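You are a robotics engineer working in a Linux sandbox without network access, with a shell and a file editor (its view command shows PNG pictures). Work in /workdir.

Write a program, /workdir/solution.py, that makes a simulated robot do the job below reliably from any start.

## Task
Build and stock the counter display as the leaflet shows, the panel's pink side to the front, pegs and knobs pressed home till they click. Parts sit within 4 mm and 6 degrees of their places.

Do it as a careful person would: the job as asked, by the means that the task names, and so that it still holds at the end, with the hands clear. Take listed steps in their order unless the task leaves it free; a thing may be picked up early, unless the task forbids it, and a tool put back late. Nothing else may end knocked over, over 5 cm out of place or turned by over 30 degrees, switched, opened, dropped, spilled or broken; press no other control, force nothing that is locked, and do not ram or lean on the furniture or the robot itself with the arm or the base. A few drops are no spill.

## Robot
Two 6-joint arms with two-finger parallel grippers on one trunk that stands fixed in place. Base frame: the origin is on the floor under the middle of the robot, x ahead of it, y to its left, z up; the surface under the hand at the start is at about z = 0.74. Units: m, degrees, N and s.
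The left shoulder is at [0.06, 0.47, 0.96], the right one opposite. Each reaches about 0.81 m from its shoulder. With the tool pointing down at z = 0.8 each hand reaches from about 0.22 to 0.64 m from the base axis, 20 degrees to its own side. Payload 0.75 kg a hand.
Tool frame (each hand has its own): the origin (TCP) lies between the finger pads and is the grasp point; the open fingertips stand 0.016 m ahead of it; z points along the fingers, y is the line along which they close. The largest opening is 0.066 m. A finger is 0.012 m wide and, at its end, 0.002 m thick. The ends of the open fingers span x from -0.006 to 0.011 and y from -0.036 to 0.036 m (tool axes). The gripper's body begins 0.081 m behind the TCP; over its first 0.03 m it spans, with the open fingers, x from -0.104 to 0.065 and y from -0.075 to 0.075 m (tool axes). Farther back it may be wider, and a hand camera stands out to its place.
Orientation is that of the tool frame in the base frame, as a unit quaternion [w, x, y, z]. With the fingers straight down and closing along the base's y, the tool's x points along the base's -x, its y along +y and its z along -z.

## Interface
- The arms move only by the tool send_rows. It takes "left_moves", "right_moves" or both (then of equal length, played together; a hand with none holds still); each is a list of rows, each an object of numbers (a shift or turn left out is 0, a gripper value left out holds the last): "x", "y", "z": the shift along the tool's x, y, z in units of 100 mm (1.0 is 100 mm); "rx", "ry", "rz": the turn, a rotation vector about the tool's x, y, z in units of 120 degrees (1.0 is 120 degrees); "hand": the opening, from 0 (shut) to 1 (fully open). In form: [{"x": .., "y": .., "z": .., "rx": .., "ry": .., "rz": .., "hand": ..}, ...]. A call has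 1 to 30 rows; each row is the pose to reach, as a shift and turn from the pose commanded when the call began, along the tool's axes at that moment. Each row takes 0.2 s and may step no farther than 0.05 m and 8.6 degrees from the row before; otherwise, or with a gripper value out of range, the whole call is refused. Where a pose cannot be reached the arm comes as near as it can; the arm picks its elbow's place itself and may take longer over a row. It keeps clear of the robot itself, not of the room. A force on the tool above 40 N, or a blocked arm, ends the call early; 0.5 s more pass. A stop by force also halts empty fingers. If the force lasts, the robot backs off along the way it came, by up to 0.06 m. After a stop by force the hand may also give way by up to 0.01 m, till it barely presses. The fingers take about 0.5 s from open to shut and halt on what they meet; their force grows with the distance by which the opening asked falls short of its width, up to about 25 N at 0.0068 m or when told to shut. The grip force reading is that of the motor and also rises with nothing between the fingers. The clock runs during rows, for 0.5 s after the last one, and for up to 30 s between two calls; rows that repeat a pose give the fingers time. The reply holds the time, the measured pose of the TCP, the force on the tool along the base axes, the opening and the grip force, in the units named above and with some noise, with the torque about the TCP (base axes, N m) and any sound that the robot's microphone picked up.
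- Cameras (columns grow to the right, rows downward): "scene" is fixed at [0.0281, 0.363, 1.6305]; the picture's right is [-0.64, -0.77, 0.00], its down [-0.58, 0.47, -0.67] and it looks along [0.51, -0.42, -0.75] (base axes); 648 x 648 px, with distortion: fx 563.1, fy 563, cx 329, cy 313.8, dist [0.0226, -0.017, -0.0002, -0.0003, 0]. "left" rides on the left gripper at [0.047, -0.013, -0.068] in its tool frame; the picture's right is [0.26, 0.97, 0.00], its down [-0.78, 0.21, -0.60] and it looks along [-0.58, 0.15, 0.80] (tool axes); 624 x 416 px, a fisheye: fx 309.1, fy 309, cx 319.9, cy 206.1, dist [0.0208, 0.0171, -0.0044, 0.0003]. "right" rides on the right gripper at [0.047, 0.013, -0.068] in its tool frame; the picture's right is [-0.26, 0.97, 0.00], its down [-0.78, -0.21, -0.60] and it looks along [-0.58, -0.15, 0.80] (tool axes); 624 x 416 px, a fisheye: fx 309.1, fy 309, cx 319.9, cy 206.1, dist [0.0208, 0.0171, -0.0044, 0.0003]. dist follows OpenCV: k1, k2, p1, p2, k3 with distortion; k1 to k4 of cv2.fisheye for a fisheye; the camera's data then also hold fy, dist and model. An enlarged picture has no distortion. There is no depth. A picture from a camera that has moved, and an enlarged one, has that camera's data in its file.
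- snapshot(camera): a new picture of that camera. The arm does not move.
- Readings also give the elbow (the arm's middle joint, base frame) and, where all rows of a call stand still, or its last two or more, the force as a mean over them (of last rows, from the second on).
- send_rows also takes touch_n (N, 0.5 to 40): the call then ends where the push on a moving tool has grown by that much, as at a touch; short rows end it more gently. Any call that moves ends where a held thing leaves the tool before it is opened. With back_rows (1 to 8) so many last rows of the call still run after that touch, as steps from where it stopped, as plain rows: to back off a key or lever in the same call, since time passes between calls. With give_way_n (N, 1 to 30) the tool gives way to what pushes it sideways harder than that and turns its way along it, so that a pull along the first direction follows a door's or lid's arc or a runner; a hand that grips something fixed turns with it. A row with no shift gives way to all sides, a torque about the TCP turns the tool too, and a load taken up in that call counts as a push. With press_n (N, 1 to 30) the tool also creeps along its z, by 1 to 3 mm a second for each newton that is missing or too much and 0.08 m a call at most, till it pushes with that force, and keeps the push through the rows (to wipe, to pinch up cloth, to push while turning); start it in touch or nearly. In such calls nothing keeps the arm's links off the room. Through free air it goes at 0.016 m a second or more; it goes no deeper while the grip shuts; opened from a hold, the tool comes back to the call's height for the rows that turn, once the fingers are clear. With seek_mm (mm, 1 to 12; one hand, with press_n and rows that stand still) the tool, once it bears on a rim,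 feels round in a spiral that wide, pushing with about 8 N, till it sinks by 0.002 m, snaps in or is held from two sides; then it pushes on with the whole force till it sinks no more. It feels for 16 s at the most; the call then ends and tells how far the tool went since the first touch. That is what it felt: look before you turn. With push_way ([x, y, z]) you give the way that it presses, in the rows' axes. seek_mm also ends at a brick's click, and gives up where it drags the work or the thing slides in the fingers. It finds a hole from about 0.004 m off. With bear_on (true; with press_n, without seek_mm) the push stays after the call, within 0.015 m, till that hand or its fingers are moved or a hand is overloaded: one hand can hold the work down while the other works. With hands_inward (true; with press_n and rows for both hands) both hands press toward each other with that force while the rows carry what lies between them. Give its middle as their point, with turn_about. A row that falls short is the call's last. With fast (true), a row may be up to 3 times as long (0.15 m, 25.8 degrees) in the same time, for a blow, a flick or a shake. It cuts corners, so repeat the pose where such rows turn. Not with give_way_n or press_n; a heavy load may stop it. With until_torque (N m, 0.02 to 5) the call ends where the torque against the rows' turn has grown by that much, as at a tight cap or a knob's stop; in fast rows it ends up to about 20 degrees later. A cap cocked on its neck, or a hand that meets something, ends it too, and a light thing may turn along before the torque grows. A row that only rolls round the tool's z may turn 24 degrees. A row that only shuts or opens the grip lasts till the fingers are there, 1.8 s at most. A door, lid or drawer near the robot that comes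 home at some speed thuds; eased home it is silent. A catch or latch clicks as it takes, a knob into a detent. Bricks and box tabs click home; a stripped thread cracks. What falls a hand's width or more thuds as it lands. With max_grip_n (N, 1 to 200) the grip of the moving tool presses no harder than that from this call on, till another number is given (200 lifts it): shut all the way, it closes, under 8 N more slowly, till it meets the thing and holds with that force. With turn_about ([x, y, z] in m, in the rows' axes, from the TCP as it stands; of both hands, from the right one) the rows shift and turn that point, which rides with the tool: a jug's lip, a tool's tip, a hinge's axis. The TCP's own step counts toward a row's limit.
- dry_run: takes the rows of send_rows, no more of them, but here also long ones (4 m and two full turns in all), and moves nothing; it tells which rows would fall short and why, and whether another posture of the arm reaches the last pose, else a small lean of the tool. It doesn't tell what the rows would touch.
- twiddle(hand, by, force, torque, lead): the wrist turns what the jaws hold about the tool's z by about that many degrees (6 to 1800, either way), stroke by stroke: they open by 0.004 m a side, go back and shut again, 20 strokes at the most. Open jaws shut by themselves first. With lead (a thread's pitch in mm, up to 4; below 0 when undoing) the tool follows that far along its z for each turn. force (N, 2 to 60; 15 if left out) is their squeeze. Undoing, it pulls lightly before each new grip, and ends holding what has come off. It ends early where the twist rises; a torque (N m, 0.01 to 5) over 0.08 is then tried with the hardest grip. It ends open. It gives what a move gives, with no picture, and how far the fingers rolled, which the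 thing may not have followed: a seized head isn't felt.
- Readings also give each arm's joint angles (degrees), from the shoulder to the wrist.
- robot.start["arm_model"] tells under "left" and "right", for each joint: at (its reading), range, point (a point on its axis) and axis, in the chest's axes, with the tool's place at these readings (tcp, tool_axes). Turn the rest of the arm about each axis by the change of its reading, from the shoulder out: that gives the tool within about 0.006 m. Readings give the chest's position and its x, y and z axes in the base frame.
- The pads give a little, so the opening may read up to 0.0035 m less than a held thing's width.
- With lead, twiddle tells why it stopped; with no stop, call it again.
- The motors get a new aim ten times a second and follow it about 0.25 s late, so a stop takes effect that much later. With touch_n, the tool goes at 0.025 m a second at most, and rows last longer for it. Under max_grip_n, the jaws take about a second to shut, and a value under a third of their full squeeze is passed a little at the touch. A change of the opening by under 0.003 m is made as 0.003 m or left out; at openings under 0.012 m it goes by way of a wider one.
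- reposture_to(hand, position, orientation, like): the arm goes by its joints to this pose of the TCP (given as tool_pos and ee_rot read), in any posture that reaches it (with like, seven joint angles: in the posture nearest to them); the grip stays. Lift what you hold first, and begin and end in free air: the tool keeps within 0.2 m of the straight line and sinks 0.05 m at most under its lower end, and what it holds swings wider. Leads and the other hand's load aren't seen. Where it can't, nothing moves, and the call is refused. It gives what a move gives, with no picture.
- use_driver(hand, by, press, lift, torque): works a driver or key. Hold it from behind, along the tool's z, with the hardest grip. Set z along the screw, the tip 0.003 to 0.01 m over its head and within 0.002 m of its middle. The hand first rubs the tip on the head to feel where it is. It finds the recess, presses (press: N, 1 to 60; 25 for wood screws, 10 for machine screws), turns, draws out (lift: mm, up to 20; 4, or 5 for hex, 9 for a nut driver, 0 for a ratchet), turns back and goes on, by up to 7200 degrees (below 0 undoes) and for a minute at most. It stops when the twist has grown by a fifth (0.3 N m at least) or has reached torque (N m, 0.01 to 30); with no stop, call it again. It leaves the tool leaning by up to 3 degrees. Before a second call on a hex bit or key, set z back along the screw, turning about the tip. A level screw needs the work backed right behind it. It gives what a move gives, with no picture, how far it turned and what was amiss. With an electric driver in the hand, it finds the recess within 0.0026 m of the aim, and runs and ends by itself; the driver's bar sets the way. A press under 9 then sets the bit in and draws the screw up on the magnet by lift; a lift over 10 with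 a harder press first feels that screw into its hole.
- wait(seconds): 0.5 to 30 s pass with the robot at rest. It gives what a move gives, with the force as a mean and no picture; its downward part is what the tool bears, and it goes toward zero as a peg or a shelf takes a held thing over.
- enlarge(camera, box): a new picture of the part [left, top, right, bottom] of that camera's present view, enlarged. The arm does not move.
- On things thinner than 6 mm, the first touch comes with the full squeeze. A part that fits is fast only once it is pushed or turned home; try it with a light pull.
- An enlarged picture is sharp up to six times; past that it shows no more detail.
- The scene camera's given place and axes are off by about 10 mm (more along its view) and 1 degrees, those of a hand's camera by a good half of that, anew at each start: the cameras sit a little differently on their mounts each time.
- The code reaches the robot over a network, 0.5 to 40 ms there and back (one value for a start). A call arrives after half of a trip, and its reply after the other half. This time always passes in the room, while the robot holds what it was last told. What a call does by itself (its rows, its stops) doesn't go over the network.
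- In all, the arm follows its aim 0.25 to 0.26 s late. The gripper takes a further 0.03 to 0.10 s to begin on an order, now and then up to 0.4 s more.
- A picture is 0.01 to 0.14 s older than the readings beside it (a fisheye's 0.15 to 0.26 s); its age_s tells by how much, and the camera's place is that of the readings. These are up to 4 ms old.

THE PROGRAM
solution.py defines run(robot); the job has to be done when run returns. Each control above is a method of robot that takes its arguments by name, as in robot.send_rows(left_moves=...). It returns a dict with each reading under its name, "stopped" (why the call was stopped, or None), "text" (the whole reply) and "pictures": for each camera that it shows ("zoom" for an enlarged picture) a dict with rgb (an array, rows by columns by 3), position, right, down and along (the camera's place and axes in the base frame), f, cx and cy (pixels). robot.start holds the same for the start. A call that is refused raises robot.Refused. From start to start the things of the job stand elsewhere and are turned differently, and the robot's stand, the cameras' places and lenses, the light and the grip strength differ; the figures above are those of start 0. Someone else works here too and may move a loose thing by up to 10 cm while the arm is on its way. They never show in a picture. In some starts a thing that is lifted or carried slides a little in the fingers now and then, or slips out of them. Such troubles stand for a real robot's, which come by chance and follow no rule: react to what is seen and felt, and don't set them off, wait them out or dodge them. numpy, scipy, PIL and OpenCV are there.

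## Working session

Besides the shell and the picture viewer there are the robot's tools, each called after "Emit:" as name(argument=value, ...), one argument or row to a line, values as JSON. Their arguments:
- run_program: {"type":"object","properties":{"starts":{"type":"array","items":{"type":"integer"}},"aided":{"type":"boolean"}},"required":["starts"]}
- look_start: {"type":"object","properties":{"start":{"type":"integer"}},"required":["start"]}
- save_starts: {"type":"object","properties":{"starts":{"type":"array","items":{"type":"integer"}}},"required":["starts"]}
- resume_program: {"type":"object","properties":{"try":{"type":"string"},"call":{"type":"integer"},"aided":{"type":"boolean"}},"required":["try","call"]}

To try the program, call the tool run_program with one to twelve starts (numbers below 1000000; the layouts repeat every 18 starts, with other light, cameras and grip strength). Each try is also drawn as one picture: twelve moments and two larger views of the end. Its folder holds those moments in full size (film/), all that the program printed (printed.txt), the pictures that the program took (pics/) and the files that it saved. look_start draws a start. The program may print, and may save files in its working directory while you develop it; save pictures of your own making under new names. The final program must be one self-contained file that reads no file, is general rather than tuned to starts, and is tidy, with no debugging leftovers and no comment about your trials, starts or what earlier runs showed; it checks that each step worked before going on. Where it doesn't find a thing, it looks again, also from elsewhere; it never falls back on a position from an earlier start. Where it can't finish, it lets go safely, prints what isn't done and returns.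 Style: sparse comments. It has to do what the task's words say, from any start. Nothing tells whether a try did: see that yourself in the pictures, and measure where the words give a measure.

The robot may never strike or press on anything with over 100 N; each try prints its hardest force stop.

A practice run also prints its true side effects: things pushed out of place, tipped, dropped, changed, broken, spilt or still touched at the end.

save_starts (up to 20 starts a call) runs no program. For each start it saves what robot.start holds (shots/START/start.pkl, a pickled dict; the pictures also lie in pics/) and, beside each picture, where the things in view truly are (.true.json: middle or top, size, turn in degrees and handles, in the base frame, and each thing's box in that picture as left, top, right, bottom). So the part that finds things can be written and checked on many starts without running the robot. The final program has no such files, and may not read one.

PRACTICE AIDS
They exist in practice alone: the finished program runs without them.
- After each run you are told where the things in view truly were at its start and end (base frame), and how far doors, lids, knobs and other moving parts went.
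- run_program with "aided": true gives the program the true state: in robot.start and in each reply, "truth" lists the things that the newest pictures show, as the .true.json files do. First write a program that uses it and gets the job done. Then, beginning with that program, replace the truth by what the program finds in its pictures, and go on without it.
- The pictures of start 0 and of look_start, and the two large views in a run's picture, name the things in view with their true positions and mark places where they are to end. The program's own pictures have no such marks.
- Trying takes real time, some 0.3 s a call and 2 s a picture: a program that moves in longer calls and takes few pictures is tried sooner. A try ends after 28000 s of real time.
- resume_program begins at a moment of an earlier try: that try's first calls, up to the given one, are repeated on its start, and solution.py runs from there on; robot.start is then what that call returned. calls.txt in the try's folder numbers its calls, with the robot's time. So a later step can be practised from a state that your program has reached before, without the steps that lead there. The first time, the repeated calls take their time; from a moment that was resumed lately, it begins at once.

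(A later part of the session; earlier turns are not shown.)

```bash
cd /workdir; cat src/05_arm.py src/06_motion.py
```

```text
# ---------------------------------------------------------------- an arm

UPPER, FOREARM, HAND = np.array([0.05955, 0, 0.3]), 0.3, 0.2
LIMITS = np.array([[-170, -100, 12, -165, 10, -170], [170, 68, 170, 165, 122, 170]]) * DEG
SAG = np.array([0, 1.44, 0.7, 5, 3.2, 5]) * DEG
FRICTION = np.array([0.13, 0.47, 0.35, 0.15, 0.2, 0.18]) * DEG
LOAD_FRICTION = np.array([0, 0.66, 0.1, 0, 0, 0]) * DEG
STIFFNESS = np.array([200, 200, 400, 56, 88, 56])
WANDER = variances(0.5, 0.12)
OPENING = 0.066
FINGER = finger_beads()


def leeway(q):
    """How far joints are from their limits, and from folding the gripper against the forearm."""
    folded = np.maximum(103 * DEG - q[..., 4], 100 * DEG - abs(q[..., 5]))
    return np.minimum(np.minimum(q - LIMITS[0], LIMITS[1] - q).min(-1), folded)


class Arm:
    """Kinematics and their errors. Joint angles are the motors' own unless they are called true."""

    def __init__(self, belief, side, start):
        self.belief, self.side, self.sign = belief, side, 1 if side == "left" else -1
        self.mirror = np.array([self.sign, 1, 1, self.sign, 1, self.sign])
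        self.shoulder = np.add(start["arm_model"][side]["point"][1], start["chest position"])
        self.slot = belief.enrol(self, 15)
        self.errors = np.zeros(15)  # each joint's offset, its give under weight, and the shoulder's shift
        belief.reset(self.slot, np.diag(np.r_[np.array([0.9, 0.4, 0.4, 3, 1.5, 3, 0, 0.3, 0.5, 4, 4, 4]) * DEG,
                                              [5 * MM] * 3] ** 2))
        self.palm = palm_beads(self.sign)
        self.load, self.held_width, self.opening, self.way_out = None, 0.0, OPENING, None
        self.read(start)
        self.command = self.flange(self.joints)
        self.drift, self.stick = np.zeros(6), np.zeros(6)  # what is learnt of the joints' sag and friction
        self.calls = np.inf  # since the commanded pose was last known for sure
        self.tool, self.camera = Body(belief, side + " tool"), Body(belief, side)
        self.tool.put(self.pose, WANDER, self)
        self.mount = inv(self.command) @ camera_pose(start["pictures"][side])
        self.camera.put(self.tool.pose @ self.mount, variances(np.array([3.2, 3.2, 6.5]), 0.35), self.tool)

    def read(self, reply):
        w, x, y, z = reply[self.side + "_ee_rot"]
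        reading = pose(reply[self.side + "_tool_pos"], Rotation.from_quat([x, y, z, w]).as_matrix())
        angles = np.delete(reply[self.side + "_joint angles"], 2) * DEG * self.mirror
        reading[:3, :3] = between(reading, self.flange(angles), [0.4])[0, :3, :3]
        self.joints = self.refine(angles, reading)
        self.width = reply[self.side + "_grip_width"]
        self.force = np.array(reply.get(self.side + "_mean force", reply[self.side + "_wrist_force"]))

    def refine(self, joints, reading):
        """The joints near the given ones that lead to a pose that was read."""
        for _ in range(2):
            now = self.flange(joints)
            miss = np.r_[(reading - now)[:3, 3], rotvec(reading[:3, :3] @ now[:3, :3].T)]
            slope = self.jacobian(joints)
            joints = joints + np.linalg.solve(slope.T @ slope + 1e-5 * np.eye(6), slope.T @ miss)
        return joints

    def chain(self, q):
        """The points and directions of the six axes, and the tool's pose."""
        r1 = spin(2, -q[..., 0])
        r2 = r1 @ spin(1, q[..., 1])
        r3 = r2 @ spin(1, q[..., 2])
        r5 = r3 @ spin(2, -q[..., 3]) @ spin(1, q[..., 4])
        elbow = self.shoulder + r2 @ UPPER
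        wrist = elbow + FOREARM * r3[..., 2]
        shoulder = np.broadcast_to(self.shoulder, elbow.shape)
        points = np.stack([shoulder, shoulder, elbow, wrist, wrist, wrist], -2)
        axes = np.stack([-r1[..., 2], r1[..., 1], r1[..., 1], -r3[..., 2], r5[..., 1], -r5[..., 2]], -2)
        return points, axes, pose(wrist + HAND * r5[..., 2], r5 @ spin(2, -q[..., 5]))

    def flange(self, q):
        return self.chain(q)[2]

    def jacobian(self, q, point=None):
        points, axes, tool = self.chain(q)
        return np.vstack([np.cross(axes, (tool[:3, 3] if point is None else point) - points).T, axes.T])

    def weight(self, q):
        """The torque of the arm's own weight about each joint, in a measure of its own."""
        points, axes, tool = self.chain(q)
        masses = (points[..., 2, :], 1.0, 2), (points[..., 3, :], 0.7, 5), (apply(tool, (-0.012, 0, -0.12)), 1.0, 6)
        return sum(mass * (np.arange(6) < n) * (axes * np.cross(at[..., None, :] - points, -Z)).sum(-1)
                   for at, mass, n in masses)

    def true(self, q):
        return q + self.errors[:6] + self.errors[6:12] * self.weight(q)

    @property
    def pose(self):
        return shifted(self.flange(self.true(self.joints)), self.errors[12:])

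    def slope(self):
        rows = np.zeros((6, len(self.belief.cov)))
        turns = self.jacobian(self.true(self.joints), -self.errors[12:])
        rows[:, self.slot] = np.hstack([turns, turns * self.weight(self.joints), np.eye(6, 3)])
        return rows

    def correct(self, step):
        self.errors = self.errors + step

    def wander(self, since):
        """Lets the part of the tool's error that no joint explains change with the way gone."""
        keep = np.exp(-abs(self.joints - since).sum() / 1.2)
        self.belief.rewrite(self.tool.slot, keep * np.eye(len(self.belief.cov))[self.tool.slot])
        self.tool.local = nudge(keep * offset(np.eye(4), self.tool.local))
        self.tool.loosen((1 - keep ** 2) * WANDER)

    def tool_at(self, q):
        return shifted(self.flange(self.true(q)), self.errors[12:]) @ self.tool.local

    def solve(self, goal):
        """The joints that bring the tool to its true poses, and the slack (reachable if positive)."""
        goal = goal @ inv(self.tool.local)
        way = goal[..., :3, 3] - HAND * goal[..., :3, 2] - self.shoulder - self.errors[12:]
        upper, crank, span = norm(UPPER), np.arctan2(UPPER[0], UPPER[2]), norm(way)
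        bend = np.arccos(np.clip((span ** 2 - upper ** 2 - FOREARM ** 2) / (2 * upper * FOREARM), -1, 1))
        q1, q3 = -bearing(way), bend + crank
        q2 = np.arctan2(norm(way[..., :2]), way[..., 2]) - crank \
            - np.arctan2(FOREARM * np.sin(bend), upper + FOREARM * np.cos(bend))
        r = spin(1, -q2 - q3) @ spin(2, q1) @ goal[..., :3, :3]
        true = np.stack([q1, q2, q3, -bearing(r[..., :2, 2]), np.arccos(np.clip(r[..., 2, 2], -1, 1)),
                         -np.arctan2(r[..., 2, 1], -r[..., 2, 0])], -1)
        q = 2 * true - self.true(true)
        return q, np.minimum(leeway(q), (upper + FOREARM - 0.002 - span) / 0.06)

    def play(self, q):
        return FRICTION + self.stick + LOAD_FRICTION * abs(self.weight(q))

    def rest(self, q):
        """The command under which the joints stay at q without leaning on their friction."""
        return q - SAG * self.weight(q) + self.drift

    def give(self, q, force):
        """What the command has to add for the tool to push with a force, and a torque if one follows it."""
        return self.jacobian(q)[:len(force)].T @ force / STIFFNESS

    def hand_beads(self, width):
        finger = FINGER + [0, width / 2, 0, 0]
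        return np.vstack([finger, finger * [1, -1, 1, 1], self.palm])

    def beads(self, q, width=None, load=None):
        """Centres and radii of spheres that fill the arm and, if given, spheres that ride on the tool."""
        points, _, tool = self.chain(self.true(q))
        hand = self.hand_beads(self.width if width is None else width)
        hand = hand if load is None else np.vstack([hand, load])
        shoulder, elbow, wrist = (points[..., k:k + 1, :] for k in (1, 2, 3))
        links = [shoulder + np.linspace(0, 1, 5)[:, None] * (elbow - shoulder),
                 elbow + np.linspace(0.12, 0.9, 8)[:, None] * (wrist - elbow)]
        centres = np.concatenate(links + [apply(tool @ self.tool.local, hand[:, :3])], -2)
        return centres + self.errors[12:], np.r_[0.07, 0.06, 0.06, 0.065, 0.05, [0.038] * 8, hand[:, 3]]

    def load_beads(self):
        if self.load:
            return np.column_stack([apply(self.load.local, self.load.beads[:, :3]), self.load.beads[:, 3]])

# ---------------------------------------------------------------- moving

EFFORT = np.array([0.55, 0.5, 0.4, 0.2, 0.22, 0.14])  # metres of way that a radian of each joint counts for
HARDLY = np.array([0.02, 0.03, 0.04, 0.2, 0.08, 0.2]) * DEG
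MARGIN = 0.022
PLATFORM_X, PLATFORM_Z = 0.185, 0.84


def eased(length):
    """Shares of a way that is `length` full steps long, slow at both ends."""
    steps = np.r_[0.5, np.ones(max(0, int(np.ceil(length - 1.45)))), 0.6, 0.27, 0.1]
    return np.cumsum(steps) / steps.sum()


def strides(poses, step, turn_step):
    """The length of each move between poses, in steps of the given sizes."""
    turns = norm(rotvec(np.swapaxes(poses[:-1, :3, :3], 1, 2) @ poses[1:, :3, :3]))
    return np.maximum(norm(np.diff(poses[:, :3, 3], axis=0)) / step, turns / turn_step)


class Mover:
    """Drives the arms and keeps them off what is known of the room."""

    def __init__(self, robot):
        self.robot = robot
        self.belief = Belief()
        self.left, self.right = self.arms = [Arm(self.belief, side, robot.start) for side in ("left", "right")]
        self.things, self.fixtures = [], []
        self.heard = ""

    def other(self, arm):
        return self.right if arm is self.left else self.left

    # ------------------------------------------------------------ clearance

    def obstacles(self, skip=()):
        return [(body.shape, body.pose) for body in self.things + self.fixtures if body.known and body not in skip]

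    def gaps(self, centres, radii, skip=(), arm=None, most=0.05, floor=TABLE):
        """For each set of spheres, its smallest gap to the room and to the given arm."""
        points = centres.reshape(-1, 3)
        sizes = np.broadcast_to(radii, centres.shape[:-1]).ravel()
        x, y, z = points.T
        gap = np.minimum(np.minimum(z - floor, np.maximum(x - PLATFORM_X, z - PLATFORM_Z)) - sizes, most)

        def within(low, high):
            near = np.flatnonzero((z < high[2] + sizes + most) & (z > low[2] - sizes - most))
            reach = (sizes[near] + most)[:, None]
            return near[((points[near] > low - reach) & (points[near] < high + reach)).all(1)]

        for shape, place in self.obstacles(skip):
            corners = apply(place, np.vstack([solid.corners for solid in shape.solids]))
            near = within(corners.min(0), corners.max(0))
            if len(near):
                gap[near] = np.minimum(gap[near], shape.distance(apply(inv(place), points[near])) - sizes[near])
        if arm:
            theirs, their_radii = arm.beads(arm.joints)
            for part in np.array_split(np.arange(len(theirs)), [5, 13]):
                reach = their_radii[part, None]
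                near = within((theirs[part] - reach).min(0), (theirs[part] + reach).max(0))
                if len(near):
                    apart = (cdist(points[near], theirs[part]) - their_radii[part]).min(1)
                    gap[near] = np.minimum(gap[near], apart - sizes[near] - 0.008)
        return gap.reshape(centres.shape[:-1]).min(-1)

    def clearance(self, arm, q, width=None, load=None, skip=(), alone=False):
        centres, radii = arm.beads(q, width, load)
        return self.gaps(centres, radii, [*skip, arm.load], None if alone else self.other(arm))

    def route(self, arm, goal, skip=()):
        """Corner points of a free way in joint space, if one is found."""
        ends = np.array([arm.joints, goal])
        load = arm.load_beads()
        room = self.clearance(arm, ends, None, load, skip)
        tools = arm.tool_at(ends)

        def reach(a, b):
            """How far the straight way from a to b is free."""
            q = np.linspace(a, b, int(norm((b - a) * EFFORT) / 0.012) + 2)
            gone = cdist(arm.tool_at(q)[:, :3, 3], tools[:, :3, 3])
            needed = np.minimum((room - 0.002 + 0.25 * gone).min(1), MARGIN)
            free = (leeway(q) > min(0, leeway(ends).min() - 0.01)) & (self.clearance(arm, q, None, load, skip) >= needed)
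            return b if free.all() else q[max(0, int(0.8 * (free.argmin() - 1)))]

        def grow(tree, towards):
            nearest = tree[norm((np.array([way[-1] for way in tree]) - towards) * EFFORT).argmin()]
            tree.append(nearest + [reach(nearest[-1], towards)])
            return tree[-1]

        def length(way):
            return norm(np.diff(way, axis=0) * EFFORT).sum() + 0.05 * len(way)

        if reach(ends[0], goal) is goal:
            return [goal]
        trees, found = [[[ends[0]]], [[ends[1]]]], []
        for k in range(500):
            up, back, inward = RNG.uniform(0, (0.25, 0.1, 0.1)) * RNG.uniform(0.2, 1)
            tool = tools[k % 2]
            aside = shifted(tool, up * Z - back * tool[:3, 2] + inward * unit((arm.shoulder - tool[:3, 3]) * [1, 1, 0]))
            drawn = ends[0] + RNG.uniform(0, 1, 6) * (ends[1] - ends[0]) + RNG.normal(size=6) * 0.3 - (0, 0.3, 0.1, 0, 0, 0)
            first = grow(trees[k % 2], arm.solve(aside)[0] if k < 8 or k % 6 < 2 else drawn)
            second = grow(trees[1 - k % 2], first[-1])
            if second[-1] is first[-1]:
                found.append((first + second[-2::-1])[::1 - 2 * (k % 2)])
            if found and k > 16:
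                break
        else:
            return None
        way = min(found, key=length)
        for _ in range(12 * len(way)):
            i, j = np.sort(RNG.choice(len(way) - 1, 2, replace=False)) if len(way) > 2 else (0, 0)
            a, b = (way[k] + share * (way[k + 1] - way[k]) for k, share in ((i, RNG.choice((0, 0, 0.5))), (j, RNG.choice((1, 1, 0.5)))))
            shorter = [corner for corner, _ in itertools.groupby(map(tuple, np.round(way[:i + 1] + [a, b] + way[j + 1:], 9)))]
            if length(shorter) < length(way) - 1e-6 and reach(a, b) is b:
                way = list(np.array(shorter))
        return way[1:]

    # ------------------------------------------------------------ commands

    def take(self, reply):
        for arm in self.arms:
            before = arm.joints
            arm.read(reply)
            arm.wander(before)
        self.heard += reply["text"]

    def send(self, arm, commands, hand=None, **options):
        """Plays joint commands as rows. Returns whether they all ran."""
        poses = [arm.command]
        for goal in arm.flange(np.array(commands)):
            n = int(strides(np.array([poses[-1], goal]), 0.049, 8.4 * DEG)[0]) + 1
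            poses += list(between(poses[-1], goal, np.arange(1, n + 1) / n))
        while len(poses) > 1:
            twists = np.array([offset(poses[0], goal) for goal in poses[1:31]])
            twists = twists[:np.argmax(np.r_[norm(twists[:, 3:]) > 160 * DEG, True])]
            rows = [dict(zip(("x", "y", "z", "rx", "ry", "rz"), map(float, np.r_[t[:3] * 10, t[3:] / (120 * DEG)])))
                    for t in twists]
            if hand is not None:
                rows[0]["hand"] = float(np.clip(hand / OPENING, 0, 1))
            reply = self.robot.send_rows(**{arm.side + "_moves": rows}, **options)
            self.take(reply)
            poses = poses[len(rows):]
            arm.command, arm.calls = poses[0], arm.calls + 1
            if reply["stopped"] or any(words in reply["text"] for words in ("stopped in row", "out of reach")):
                arm.command, arm.calls = arm.flange(arm.rest(arm.joints)), np.inf
                return False
        return True

    def follow(self, arm, path, force=None, hand=None, rest=False):
        """Leads the joints along a path, ahead of their sag and friction."""
        path = np.array(path)
        start, way = arm.joints, np.zeros(6)
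        commands = []
        forces = np.broadcast_to(np.zeros(3) if force is None else force, (len(path), np.shape(force)[-1] if np.ndim(force) else 3))
        for before, q, push in zip([start, *path], path, forces):
            way = np.where(abs(q - before) > 2e-5, np.sign(q - before), way)
            commands.append(arm.rest(q) + way * arm.play(q) + arm.give(q, push))
        done = self.send(arm, commands + commands[-1:] + [arm.rest(path[-1])] * rest, hand)
        if done and force is None:
            moved = abs(path[-1] - path[max(-len(path), -5)]) > 0.8 * DEG
            arm.drift = arm.drift + 0.4 * moved * np.clip(path[-1] - arm.joints, -0.6 * DEG, 0.6 * DEG)
        return done

    def resume(self, arm):
        """Makes the commanded pose known again."""
        goal = arm.flange(arm.rest(arm.joints) - arm.drift)
        x, y, z, w = Rotation.from_matrix(goal[:3, :3]).as_quat()
        try:
            self.take(self.robot.reposture_to(hand=arm.side, position=goal[:3, 3].tolist(), orientation=[w, x, y, z],
                                              like=np.insert(arm.joints * arm.mirror / DEG, 2, 0).tolist()))
        except self.robot.Refused:
            return
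        arm.command, arm.drift, arm.calls = goal, np.zeros(6), 0

    def travel(self, arm, goal, skip=(), pace=1.0, hand=None, way_made=True):
        """Goes round the obstacles to a pose or to joint angles."""
        if arm.calls > 15:
            self.resume(arm)
        if np.ndim(goal) == 2:
            goal, slack = arm.solve(goal)
            if slack < -0.03:
                raise Trouble(f"out of the {arm.side} arm's reach")
        way, path = self.route(arm, goal, skip), [arm.joints]
        if not way and not self.other(arm).load and way_made:
            self.park(self.other(arm), False)
            way = self.route(arm, goal, skip)
        if not way:
            raise Trouble(f"no free way for the {arm.side} arm")
        for corner in way:
            poses = arm.flange(np.linspace(path[-1], corner, 20))
            length = max(19 * strides(poses, 0.043, 7.5 * DEG).max(), abs(corner - path[-1]).max() / (9 * DEG))
            path += list(path[-1] + eased(length / pace)[:, None] * (corner - path[-1]))
        if not self.follow(arm, path[1:], hand=None if arm.load else hand, rest=True):
            raise Trouble(f"the {arm.side} arm was stopped on its way")

    def line(self, arm, goal, step=0.012, force=None):
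        """Moves the tool straight to a true pose, with a force behind it if one is given."""
        start = arm.tool.pose
        length = strides(np.array([start, goal]), step, min(step / 0.18, 7 * DEG))[0]
        path, slack = arm.solve(between(start, goal, eased(length)))
        if slack[-1] < -0.12:
            raise Trouble(f"out of the {arm.side} arm's reach")
        return self.follow(arm, path, force)

    def ease(self, arm, goal, step=0.003, force=np.zeros(3), learn=0.15):
        """A short, exact move. Joints that hardly have to turn keep their command; the others' misses are noted."""
        start, q = arm.joints, arm.solve(goal)[0]
        way = np.sign(q - start) * (abs(q - start) > HARDLY)
        first, last = (np.where(way.astype(bool) | force.any(), arm.rest(k) + way * arm.play(k) + arm.give(k, force),
                                arm.refine(start, arm.command)) for k in (start, q))
        shares = eased(norm((goal - arm.tool.pose)[:3, 3]) / step)
        done = self.send(arm, first + shares[1:, None] * (last - first))
        miss = learn * abs(way) * np.clip(q - arm.joints, -0.5 * DEG, 0.5 * DEG)
        arm.drift, arm.stick = arm.drift + miss, np.clip(arm.stick + way * miss, -0.7 * FRICTION, FRICTION)
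        return done

    def settle(self, arm, goal, point=(0, 0, 0), tolerance=0.6 * MM, lean=0.7 * DEG, tries=8, loose=None):
        """Corrects the tool till a point of it is where `goal` has it; along `loose` it matters less."""
        stretch = np.eye(3) - (0 if loose is None else 0.7 * np.outer(loose, loose))
        for _ in range(tries):
            q, now = arm.joints, arm.tool.pose
            miss, tilt = stretch @ (apply(goal, point) - apply(now, point)), rotvec(goal[:3, :3] @ now[:3, :3].T)
            if norm(miss) < tolerance and norm(tilt) < lean:
                return True
            slope = arm.jacobian(arm.true(q), apply(now, point) - arm.errors[12:])
            weight = 0.6 * tolerance / lean
            rows = np.vstack([stretch @ slope[:3], weight * slope[3:]])
            wish = np.r_[miss, weight * tilt * (norm(tilt) > 0.6 * lean)]
            step = np.linalg.solve(rows.T @ rows + np.diag([1e-5, 1e-3, 1e-5, 2e-3, 2e-3, 1e-4]), rows.T @ wish)
            step *= abs(step) * norm(rows.T) > 0.25 * tolerance
            held = arm.refine(q, arm.command) - arm.rest(q)
            edge = np.sign(step) * arm.play(q)
            held = np.where((edge - held) * step > 0, held + 0.85 * (edge - held), held)
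            if not self.send(arm, [arm.rest(q) + held + step] * 2):
                break
        return False

    def grip(self, arm, width, force=None):
        options = {} if force is None else {"max_grip_n": force}
        self.send(arm, [arm.refine(arm.joints, arm.command)], width, **options)

    def relax(self, arm):
        """Takes the push off the tool."""
        self.send(arm, [arm.rest(arm.joints)] * 2)

    def park(self, arm, way_made=True):
        self.travel(arm, aim((0.27, 0.45 * arm.sign, 1.07), 0, 5 * DEG), way_made=way_made)
```

```bash
cd /workdir; cat src/07_looking.py src/08_finding.py
```

```text
# ---------------------------------------------------------------- looking

FLOOR = variances(0.12, 0.08)
CELL = 0.004
MAP_X, MAP_Y = np.arange(0.16, 0.86, CELL), np.arange(-0.62, 0.56, CELL)


class Shot:
    """A view, with its camera and the arms as they stood."""

    def __init__(self, view, camera, arms):
        self.view, self.camera = view, camera
        self.stance = [(arm.joints, arm.width) for arm in arms]


def shadowed(points, eyes, centres, radii):
    """Whether any of the spheres lies between each point and its eye."""
    eyes = np.broadcast_to(eyes, points.shape)
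    way, length = unit(points - eyes), norm(points - eyes)[:, None]
    reach = way @ centres.T - (way * eyes).sum(1)[:, None]
    along = np.clip(reach, 0, length)
    return (cdist(eyes, centres, "sqeuclidean") - 2 * along * reach + along ** 2 < radii ** 2).any(1)


class Watcher(Mover):
    """Takes pictures and lets the belief learn from them."""

    def __init__(self, robot):
        super().__init__(robot)
        pictures = robot.start["pictures"]
        self.scene = Body(self.belief, "scene")
        self.scene.put(camera_pose(pictures["scene"]), variances(np.array([8, 8, 16]), 0.8))
        self.lenses = {name: View(picture) for name, picture in pictures.items()}
        self.gains = {name: 1.0 for name in pictures}

    def owner(self, camera):
        return next((arm for arm in self.arms if arm.camera is camera), None)

    def picture(self, camera, target=None, radius=None):
        """A new picture, enlarged round a point of the room if one is given."""
        lens, zoom = self.lenses[camera.name], None
        if target is not None:
            seen = apply(inv(camera.pose), target)
            half = max(lens.width / 12, lens.focal[0] * radius / norm(seen))
            if half < 0.42 * lens.height:
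                middle = np.clip(lens.project(seen), half, [lens.width - half, lens.height - half])
                zoom = [int(v) for v in (*(middle - half), *(middle + half))]
        reply = self.robot.enlarge(camera=camera.name, box=zoom) if zoom else self.robot.snapshot(camera=camera.name)
        picture = next(iter(reply["pictures"].values()))
        arm = self.owner(camera)
        if arm:
            arm.joints = arm.refine(arm.joints, camera_pose(picture) @ inv(arm.mount))
        return picture

    def shoot(self, camera, target=None, radius=None):
        return Shot(View(self.picture(camera, target, radius), self.gains[camera.name]), camera, self.arms)

    def balance(self, camera, pictures):
        """Sets a camera's colour gains so that the table has its usual colour."""
        colours = []
        for picture in pictures:
            view = View(picture)
            pixels = view.project(apply(inv(camera_pose(picture)), grid(MAP_X[20:130:2], MAP_Y[40:250:2], [TABLE])))
            column, row = pixels[view.shows(pixels)].astype(int).T
            seen = view.rgb[row, column]
            colours.append(seen[(seen[:, 1] > 1.04 * seen[:, 0]) & (seen[:, 1] > 0.27) & (seen[:, 1] < 0.93)])
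        colours = np.concatenate(colours)
        if len(colours) > 50:
            tint = TABLE_COLOUR / np.median(colours / colours[:, 1:2], 0)
            self.gains[camera.name] = tint * 0.55 / np.median(colours[:, 1])

    def recall(self, stance):
        for arm, (joints, width) in zip(self.arms, stance):
            before, arm.joints, arm.width = arm.joints, joints, width
            arm.wander(before)

    def blinds(self, camera):
        """The robot's spheres that can stand before a camera."""
        spheres = []
        for arm in self.arms:
            centres, radii = arm.beads(arm.joints)
            part = slice(13, 13 + 2 * len(FINGER)) if arm.camera is camera else slice(None)
            spheres.append(np.column_stack([centres, radii + 0.0008])[part])
        return np.vstack(spheres)

    def covered(self, points, eyes, spheres, skip=()):
        hidden = shadowed(points, eyes, spheres[:, :3], spheres[:, 3]) | (points[:, 2] < TABLE - 0.002)
        for shape, place in self.obstacles(skip):
            back = inv(place)
            for solid in shape.solids:
                hidden |= solid.blocks(apply(back, points), apply(back, eyes))
        return hidden

    def study(self, shot, body, least=0.5):
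        """Fits a body to a shot; learns from it if the picture bears out enough of the body's edges.
        Returns that share and the number of those edge points, or None if the body is out of sight."""
        camera = shot.camera.pose
        rows, spheres = body.slope_from(shot.camera), self.blinds(shot.camera)
        distance = max(0.05, body.shape.distance(apply(inv(body.pose), camera[None, :3, 3]))[0])
        view = shot.view.reduced(body.shape.roughness * shot.view.focal[0] / distance)
        blur = 0.5 * distance / view.focal[0] / MM
        floor = FLOOR + variances(blur, blur * MM / body.shape.radius() / DEG)
        found = match(view, body.shape, inv(camera) @ body.pose, rows @ self.belief.cov @ rows.T + floor,
                      lambda points: self.covered(apply(camera, points), camera[:3, 3], spheres, [body]))
        if found is None:
            return None
        if found[2] >= least:
            self.belief.learn(rows, found[0], found[1], floor)
        return found[2], found[3]

    def look(self, camera, bodies, target=None, radius=None):
        shot = self.shoot(camera, target, radius)
        return [self.study(shot, body) for body in bodies if body.known]

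    def calibrate(self, arm, shot):
        """Finds where a hand's camera sits, from its view of the fingers."""
        arm.tool.shape = fingers_shape(arm.width)
        rows = arm.tool.slope_from(arm.camera)
        found = match(shot.view, arm.tool.shape, inv(arm.camera.local), rows @ self.belief.cov @ rows.T + FLOOR,
                      lambda points: np.zeros(len(points), bool))
        if found and found[2] > 0.75:
            self.belief.learn(rows, found[0], found[1], FLOOR / 4)
            return True
        return False

    def vantage(self, arm, points, rate, near=0.13, far=0.28, skip=(), ahead=()):
        """Joints from which an arm's camera sees the points; rate scores the directions towards it.
        They keep clear of the other arm, also at the joints that lie ahead of that."""
        points = np.reshape(points, (-1, 3))
        count = 6000
        ways, reach = unit(RNG.normal(size=(count, 3)) + 0.4 * Z), RNG.uniform(near, far, count)
        eyes = points.mean(0) + ways * reach[:, None]
        gaze = frame(arm.camera.local[:3, 3], (-0.36, 0.12 * arm.sign, 0.92), Y)
        q, slack = arm.solve(frame(eyes, -ways, RNG.normal(size=(count, 3))) @ inv(gaze))
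        score = rate(ways) - 2.0 * reach - 0.5 * norm((q - arm.joints) * EFFORT)
        order = np.argsort(-score)
        order = order[(slack[order] > 0.08) & np.isfinite(score[order])]
        other = self.other(arm)
        now, spheres, best = other.joints, np.column_stack(other.beads(other.joints)), (-np.inf, None)
        for some in np.array_split(order, np.arange(250, len(order), 250)) if len(order) else ():
            if score[some[0]] + 1 < best[0]:
                break
            ends = (points + 0.004 * ways[some, None]).reshape(-1, 3)
            unseen = self.covered(ends, np.repeat(eyes[some], len(points), 0), spheres, skip).reshape(-1, len(points))
            room = np.inf
            for other.joints in (*ahead, now):
                room = np.minimum(room, self.clearance(arm, q[some], None, arm.load_beads()))
            rated = np.where(room > MARGIN, score[some] - 3 * unseen.mean(1) + 20 * room, -np.inf)
            best = max(best, (rated.max(), q[some[rated.argmax()]]), key=lambda choice: choice[0])
        if best[1] is None:
            raise Trouble(f"the {arm.side} hand finds no place to look from")
        return best[1]

    # ------------------------------------------------------------ searching

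    def chart(self, shots, colour, *heights):
        """How well the shots agree that each place of the table has a colour at all the given heights."""
        total, count = np.zeros((2, len(heights), len(MAP_X), len(MAP_Y)), np.float32)
        for k, height in enumerate(heights):
            for shot in shots:
                view = shot.view
                pixels = view.project(apply(inv(shot.place), grid(MAP_X, MAP_Y, [height]))).reshape(len(MAP_X), -1, 2)
                weight = view.shows(pixels) * view.sample(shot.clear, pixels)
                total[k] += weight * np.log(0.1 + 0.9 * view.sample(view.like(colour), pixels))
                count[k] += weight
        agreed = (np.exp(total / np.maximum(count, 1e-6)) - 0.1) / 0.9
        return (np.clip(agreed, 0, 1) * np.clip(count - 0.5, 0, 1)).prod(0) ** (1 / len(heights))

    def frame_shots(self, shots):
        """Notes for each shot where its camera was, and where the robot did not hide the room."""
        now = Shot(None, None, self.arms).stance
        for shot in shots:
            self.recall(shot.stance)
            shot.place, shot.clear = shot.camera.pose, np.ones(shot.view.rgb.shape[:2], np.float32)
            spheres = self.blinds(shot.camera)
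            centres = apply(inv(shot.place), spheres[:, :3])
            rims = centres[:, None] + (1.15 * spheres[:, 3] + 0.002)[:, None, None] * \
                np.array([ring_of(unit(centre), 10) for centre in centres])
            for rim in shot.view.project(rims[(rims[..., 2] > 0.002).all(1)]):
                cv2.fillConvexPoly(shot.clear, np.clip(rim, -9999, 9999).astype(np.int32), 0)
        self.recall(now)


def spots(chart, length, width=None, rim=8.0, most=1, row=(0,)):
    """The best places (score, x, y, yaw) on a chart for a rectangle, for several of them side by side
    in a row, or for a disc if it has no width."""
    half = int((length / 2 + max(row) + 2 * rim) * MM / CELL)
    points = grid(*[np.arange(-half, half + 1)] * 2) * CELL / MM
    yaws = np.arange(0, 180, min(15.0, 450 / (length / 2 + max(row)))) * DEG if width else np.zeros(1)
    scores = []
    for yaw in yaws:
        turned = points @ spin(2, yaw)[:2, :2]
        outside = np.min([(abs(turned - [0, side]) - [length / 2, width / 2]).max(1) for side in row], 0) \
            if width else norm(points) - length / 2
        inner, outer = np.clip(0.5 - outside / 4, 0, 1), (outside > rim / 2) & (outside < 1.5 * rim)
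        kernel = (inner / inner.sum() - outer / outer.sum()).reshape(2 * half + 1, -1).astype(np.float32)
        scores.append(cv2.filter2D(chart, -1, kernel, borderType=cv2.BORDER_CONSTANT))
    best, turned = np.max(scores, 0), yaws[np.argmax(scores, 0)]
    found = []
    for _ in range(most):
        i, j = np.unravel_index(best.argmax(), best.shape)
        found.append((best[i, j], MAP_X[i], MAP_Y[j], turned[i, j]))
        cv2.circle(best, (int(j), int(i)), int(max(20, 0.6 * (width or length)) * MM / CELL), -1, -1)
    return found

# ---------------------------------------------------------------- finding the parts

SURVEY = np.array([[10, 23, 61, -2, 102, -70], [52, 20, 54, -26, 103, -56], [35, 26, 55, 25, 103, 20],
                   [37, 35, 34, 24, 100, 64], [42, 25, 55, 4, 76, 121]]) * DEG
CARD_ORDER = ("red", "yellow", "blue", "purple")  # left to right, as on the leaflet
TUB_ORDER = ("black", "orange", "green")
KNOB_RESTS = ((0, 1), (22, 4), (53, 8), (93, 14), (138, 9), (159, 5))  # tilts, and how many headings are tried for each


def standing(x, y, z, yaw):
    return pose((x, y, z), spin(2, yaw))


def facing(x, y, yaw):
    """Of yaw and its opposite, the one that turns a thing's front to the robot."""
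    return yaw + np.pi * (heading(yaw + np.pi / 2) @ (x, y, 0) < 0)


def level(shift, yaw, lean=0.1, height=0.2):
    """The covariance of a thing that stands on a known surface."""
    return variances(np.array([shift, shift, height]), np.array([lean, lean, yaw]))


class Finder(Watcher):
    """Finds the parts on the table."""

    def __init__(self, robot):
        super().__init__(robot)

        def part(name, shape):
            self.things.append(Body(self.belief, name, shape))
            return self.things[-1]

        self.base, self.panel, self.header = (part(name, shape()) for name, shape in (
            ("base", base_shape), ("panel", panel_shape), ("header", header_shape)))
        self.posts = [part("post", post_shape()) for _ in range(2)]
        self.pegs = [part("peg", peg_shape()) for _ in range(4)]
        self.cards = [part(colour + " card", card_shape(colour)) for colour in CARD_ORDER]
        self.knobs = [part("knob", ball_shape()) for _ in range(2)]
        self.tubs = [part(colour + " tub", tub_shape(colour)) for colour in TUB_ORDER]
        self.rest_noted = False

    def review(self, body, shots, least=0.5):
        """Fits a body to earlier shots. Returns how many edge points bear it out, and what share they are."""
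        now, good, total = Shot(None, None, self.arms).stance, 0.0, 1e-6
        for shot in shots:
            self.recall(shot.stance)
            found = self.study(shot, body, least)
            if found:
                good, total = good + found[1] * (found[0] >= least), total + found[1] / max(found[0], 0.05)
        self.recall(now)
        return good, good / total

    def identify(self, bodies, guesses, cov, shots, least=0.5):
        """Keeps the guess at the bodies' poses that the shots bear out best, if any is good enough."""
        before = self.belief.save()
        best = (0.0, before)
        for guess in guesses:
            for body, place in zip(bodies, guess):
                body.put(place, cov)
            ahead = sorted(shots, key=lambda shot: -apply(inv(shot.place), guess[0][:3, 3])[2] /
                           norm(shot.place[:3, 3] - guess[0][:3, 3]) ** 1.5)
            good, share = np.mean([self.review(body, ahead, least) for body in bodies], 0)
            if good * share > best[0] and share > 0.7 * least:
                best = (good * share, self.belief.save())
            self.belief.restore(before)
        self.belief.restore(best[1])
        return best[0] > 0

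    def vacant(self, height, margin=0.004):
        """The places of a chart that nothing known takes up."""
        points = grid(MAP_X, MAP_Y, [height])[:, None]
        return (self.gaps(points, 0.0) > margin).reshape(len(MAP_X), -1)

    def fix(self, name, shape, place, beside):
        """Notes a fixture, whose place is as well known as that of a part beside it."""
        body = next((body for body in self.fixtures if body.name == name), None)
        if not body:
            body = Body(self.belief, name, shape)
            self.fixtures.append(body)
        body.put(standing(*place[:2, 3], TABLE, bearing(place[:3, 0])), np.zeros((6, 6)), beside)
        body.attach(None)

    def find_base(self, shots):
        height = TABLE + BASE_HEIGHT * MM
        for _, x, y, yaw in spots(self.chart(shots, "white", height), 330, 150, 20, 3):
            if self.identify([self.base], [[standing(x, y, height, yaw + half)] for half in (0, np.pi)],
                             level(20, 5), shots, 0.65):
                return

    def find_sheets(self, shots):
        _, x, y, yaw = spots(self.chart(shots, "pink", 0.80, 0.865), 273, 30, 16)[0]
        guess, rack = standing(x, y, 0.876, facing(x, y, yaw)), rack_shape(146, 39, 18)
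        self.fix("sheet rack", rack, guess @ pose(-0.015 * Y), None)
        if self.identify([self.panel], [[guess]], level(10, 2, 3.0, 1.5), shots):
            foot = self.panel.pose @ pose(-PANEL_HEIGHT * MM * Z)
            self.fix("sheet rack", rack, foot @ pose(-0.026 * Y), self.panel)
            beside = standing(*apply(foot, -0.053 * Y)[:2], 0.794, bearing(foot[:3, 0]))
            if self.identify([self.header], [[beside]], level(5, 1, 2.0, 1.5), shots, 0.4):
                self.fix("sheet rack", rack, self.header.pose @ pose(0.026 * Y), self.header)

    def find_posts(self, shots):
        ends = np.array(spots(self.chart(shots, "wood", 0.84, 0.89, 0.94), 22, most=2))[:, 1:3]
        yaw = bearing(ends[1] - ends[0]) + np.pi / 2
        guesses = [[standing(x, y, 0.955, yaw + half) @ pose(-4 * MM * X) for x, y in ends] for half in (0, np.pi)]
        if self.identify(self.posts, guesses, level(4, 4, 0.7, 1.0), shots):
            self.fix("post rack", rack_shape(56, 21, 30), standing(*ends.mean(0), 0, yaw + np.pi / 2), self.posts[0])

    def find_cards(self, shots):
        found = np.array([spots(self.chart(shots, card.shape.colour, 0.775, 0.815), 48, 8)[0] for card in self.cards])
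        middle, square = found[:, 1:3].mean(0), cv2.minAreaRect(found[:, 1:3].astype(np.float32))[2] * DEG
        yaw = max((square, square + np.pi / 2), key=lambda yaw: np.cos(2 * (found[:, 3] - yaw)).sum())
        yaw = facing(*middle, yaw)
        if self.identify(self.cards, [[standing(x, y, 0.812, yaw) for _, x, y, _ in found]], level(2, 2, 1.5, 1.0), shots):
            self.fix("card rack", rack_shape(76, 46, 13), standing(*middle, 0, yaw), self.cards[0])

    def find_pegs(self, shots):
        chart = self.chart(shots, "steel", 0.761) * self.vacant(0.765, 0.01)
        row = np.array([-69, -23, 23, 69])
        _, x, y, yaw = spots(chart, 52, 10, row=row)[0]
        places = (x, y, 0.7605) + row[:, None] * MM * heading(yaw + np.pi / 2)
        guesses = [[frame(place, heading(yaw + half), Z) @ pose(0.023 * Z) for place in places] for half in (0, np.pi)]
        if self.identify(self.pegs, guesses, variances(np.array([2.5, 0.7, 3]), np.array([1.5, 3, 0])), shots):
            self.fix("peg rack", rack_shape(84, 13, 12), standing(x, y, 0, yaw + np.pi / 2), self.pegs[0])

    def find_rest(self, shots):
        """Notes the low rack that may be empty, and the leaflet."""
        self.rest_noted = True
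        score, x, y, yaw = spots(self.chart(shots, "wood", 0.748) * self.vacant(0.747, 0.006), 88, 32)[0]
        if score > 0.35:
            self.fix("knob rack", rack_shape(45, 16, 8), standing(x, y, 0, yaw), self.base)
        paper = cv2.blur(self.chart(shots, "white", 0.745) * self.vacant(0.765, 0.02), (3, 3)) > 0.45
        outlines = cv2.findContours(paper.astype(np.uint8), cv2.RETR_EXTERNAL, cv2.CHAIN_APPROX_SIMPLE)[0]
        if outlines:
            hull = cv2.approxPolyDP(cv2.convexHull(max(outlines, key=cv2.contourArea)), 2, True)[:, 0]
            hull = np.column_stack([MAP_X[hull[:, 1]], MAP_Y[hull[:, 0]]])
            a, b = max(zip(hull, np.roll(hull, 1, 0)),
                       key=lambda ends: np.ptp(ends, 0)[1] * (np.mean(ends, 0)[0] < hull[:, 0].max() - 0.02))
            half = norm(b - a) / 2 / MM + 10
            board = [(u, v, z) for u in (-half, half + 80) for v, z in ((0, 0), (80, 300), (200, 0))]
            middle = (a + b) / 2
            self.fix("leaflet", Shape("white").block(board, False),
                     standing(*middle, 0, facing(*middle, bearing(b - a))), self.base)

    def find_knob(self, knob, shots):
        knob.shape = ball_shape()
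        chart = self.chart(shots, "pink", 0.755) * self.vacant(0.76)
        for score, x, y, _ in spots(chart, 26, most=3):
            if score > 0.2 and self.identify([knob], [[pose((x, y, 0.754))]], variances(3, 0), shots):
                return

    def find_tub(self, tub, shots):
        chart = self.chart(shots, tub.shape.colour, 0.782) * self.vacant(0.77)
        for score, x, y, _ in spots(chart, 42, most=4):
            if score > 0.08 and self.identify([tub], [[pose((x, y, 0.782))]], level(3, 0, 0.3, 0.5), shots):
                return

    def find_all(self, shots):
        searches = [([self.base], self.find_base), ([self.panel, self.header], self.find_sheets),
                    (self.posts, self.find_posts), (self.cards, self.find_cards), (self.pegs, self.find_pegs)]
        for bodies, find in searches:
            if not all(body.known for body in bodies):
                self.frame_shots(shots)
                find(shots)
        if len(self.fixtures) == 4 and not self.rest_noted:
            self.find_rest(shots)
        for bodies, find in ((self.tubs, self.find_tub), (self.knobs, self.find_knob)):
            for body in bodies:
                if not body.known:
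                    find(body, shots)

    def survey(self):
        """Looks over the whole table with both hands, and again from other places for what is missing."""
        shots = []
        for attempt in range(3):
            pictures = []
            for arm in self.arms:
                self.park(self.other(arm))
                for joints in SURVEY:
                    joints = (joints + attempt * RNG.uniform(-1, 1, 6) * [0.12, 0, 0, 0.15, 0, 0.3]) * arm.mirror
                    raised = joints - np.arange(attempt, 12)[:, None] * (0, 0.05, 0, 0, 0, 0)
                    self.travel(arm, raised[np.argmax(self.clearance(arm, raised, OPENING) > MARGIN)], hand=OPENING)
                    pictures.append((arm, self.picture(arm.camera), Shot(None, arm.camera, self.arms)))
                self.balance(arm.camera, [picture for owner, picture, _ in pictures if owner is arm])
            self.park(self.right)
            for arm, picture, shot in pictures:
                shot.view, arm.width = View(picture, self.gains[arm.side]), shot.stance[arm is self.right][1]
                self.calibrate(arm, shot)
                shots.append(shot)
            self.find_all(shots)
            if all(body.known for body in self.things):
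                return
        raise Trouble("not found: " + ", ".join(body.name for body in self.things if not body.known))

    def views_round(self, arm, point, rise, near, far, skip=()):
        """Brings a hand's camera to one side of a point after another."""
        for side in unit(heading(bearing(arm.shoulder - point) + np.array([0, 1.4, -1.4, 2.6])) + rise * Z):
            self.travel(arm, self.vantage(arm, point, lambda ways: 6 * ways @ side, near, far, skip), hand=OPENING)
            yield

    def orient(self, knob):
        """Finds which way up a knob lies."""
        arm, shots = self.left if knob.position[1] > -0.05 else self.right, []
        self.make_way(arm, aim(knob.position + 0.05 * Z, 0, 0))
        knob.shape = ball_shape()
        axes = [spin(2, yaw) @ spin(1, tilt * DEG) for tilt, count in KNOB_RESTS for yaw in np.arange(count) * 2 * np.pi / count]
        for _ in self.views_round(arm, knob.position, 0.9, 0.12, 0.2, [knob]):
            knob.loosen(variances(1 if shots else 3, 0))
            shots.append(self.shoot(arm.camera, knob.position, 0.035))
            if (self.study(shots[-1], knob) or [0])[0] < 0.4:
                break
            if len(shots) > 2:
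                self.frame_shots(shots)
                knob.shape = knob_shape()
                if self.identify([knob], [[pose(knob.position, axis)] for axis in axes], variances(1.5, np.array([9, 9, 0])), shots):
                    return
                knob.shape = ball_shape()
        raise Lost(knob)

    def search(self, body):
        """Looks for a part round the place where it was last, then over the whole table."""
        last, body.known, body.parent = np.r_[body.position[:2], TABLE + 0.02], False, None
        arm = self.left if (last[1] > -0.05 or self.right.load) and not self.left.load else self.right
        self.park(self.other(arm))
        shots = []
        for _ in self.views_round(arm, last, 1.5, 0.2, 0.32):
            shots.append(self.shoot(arm.camera))
            if len(shots) > 2:
                self.frame_shots(shots)
                self.find_all(shots)
            if body.known:
                return
        self.survey()
```

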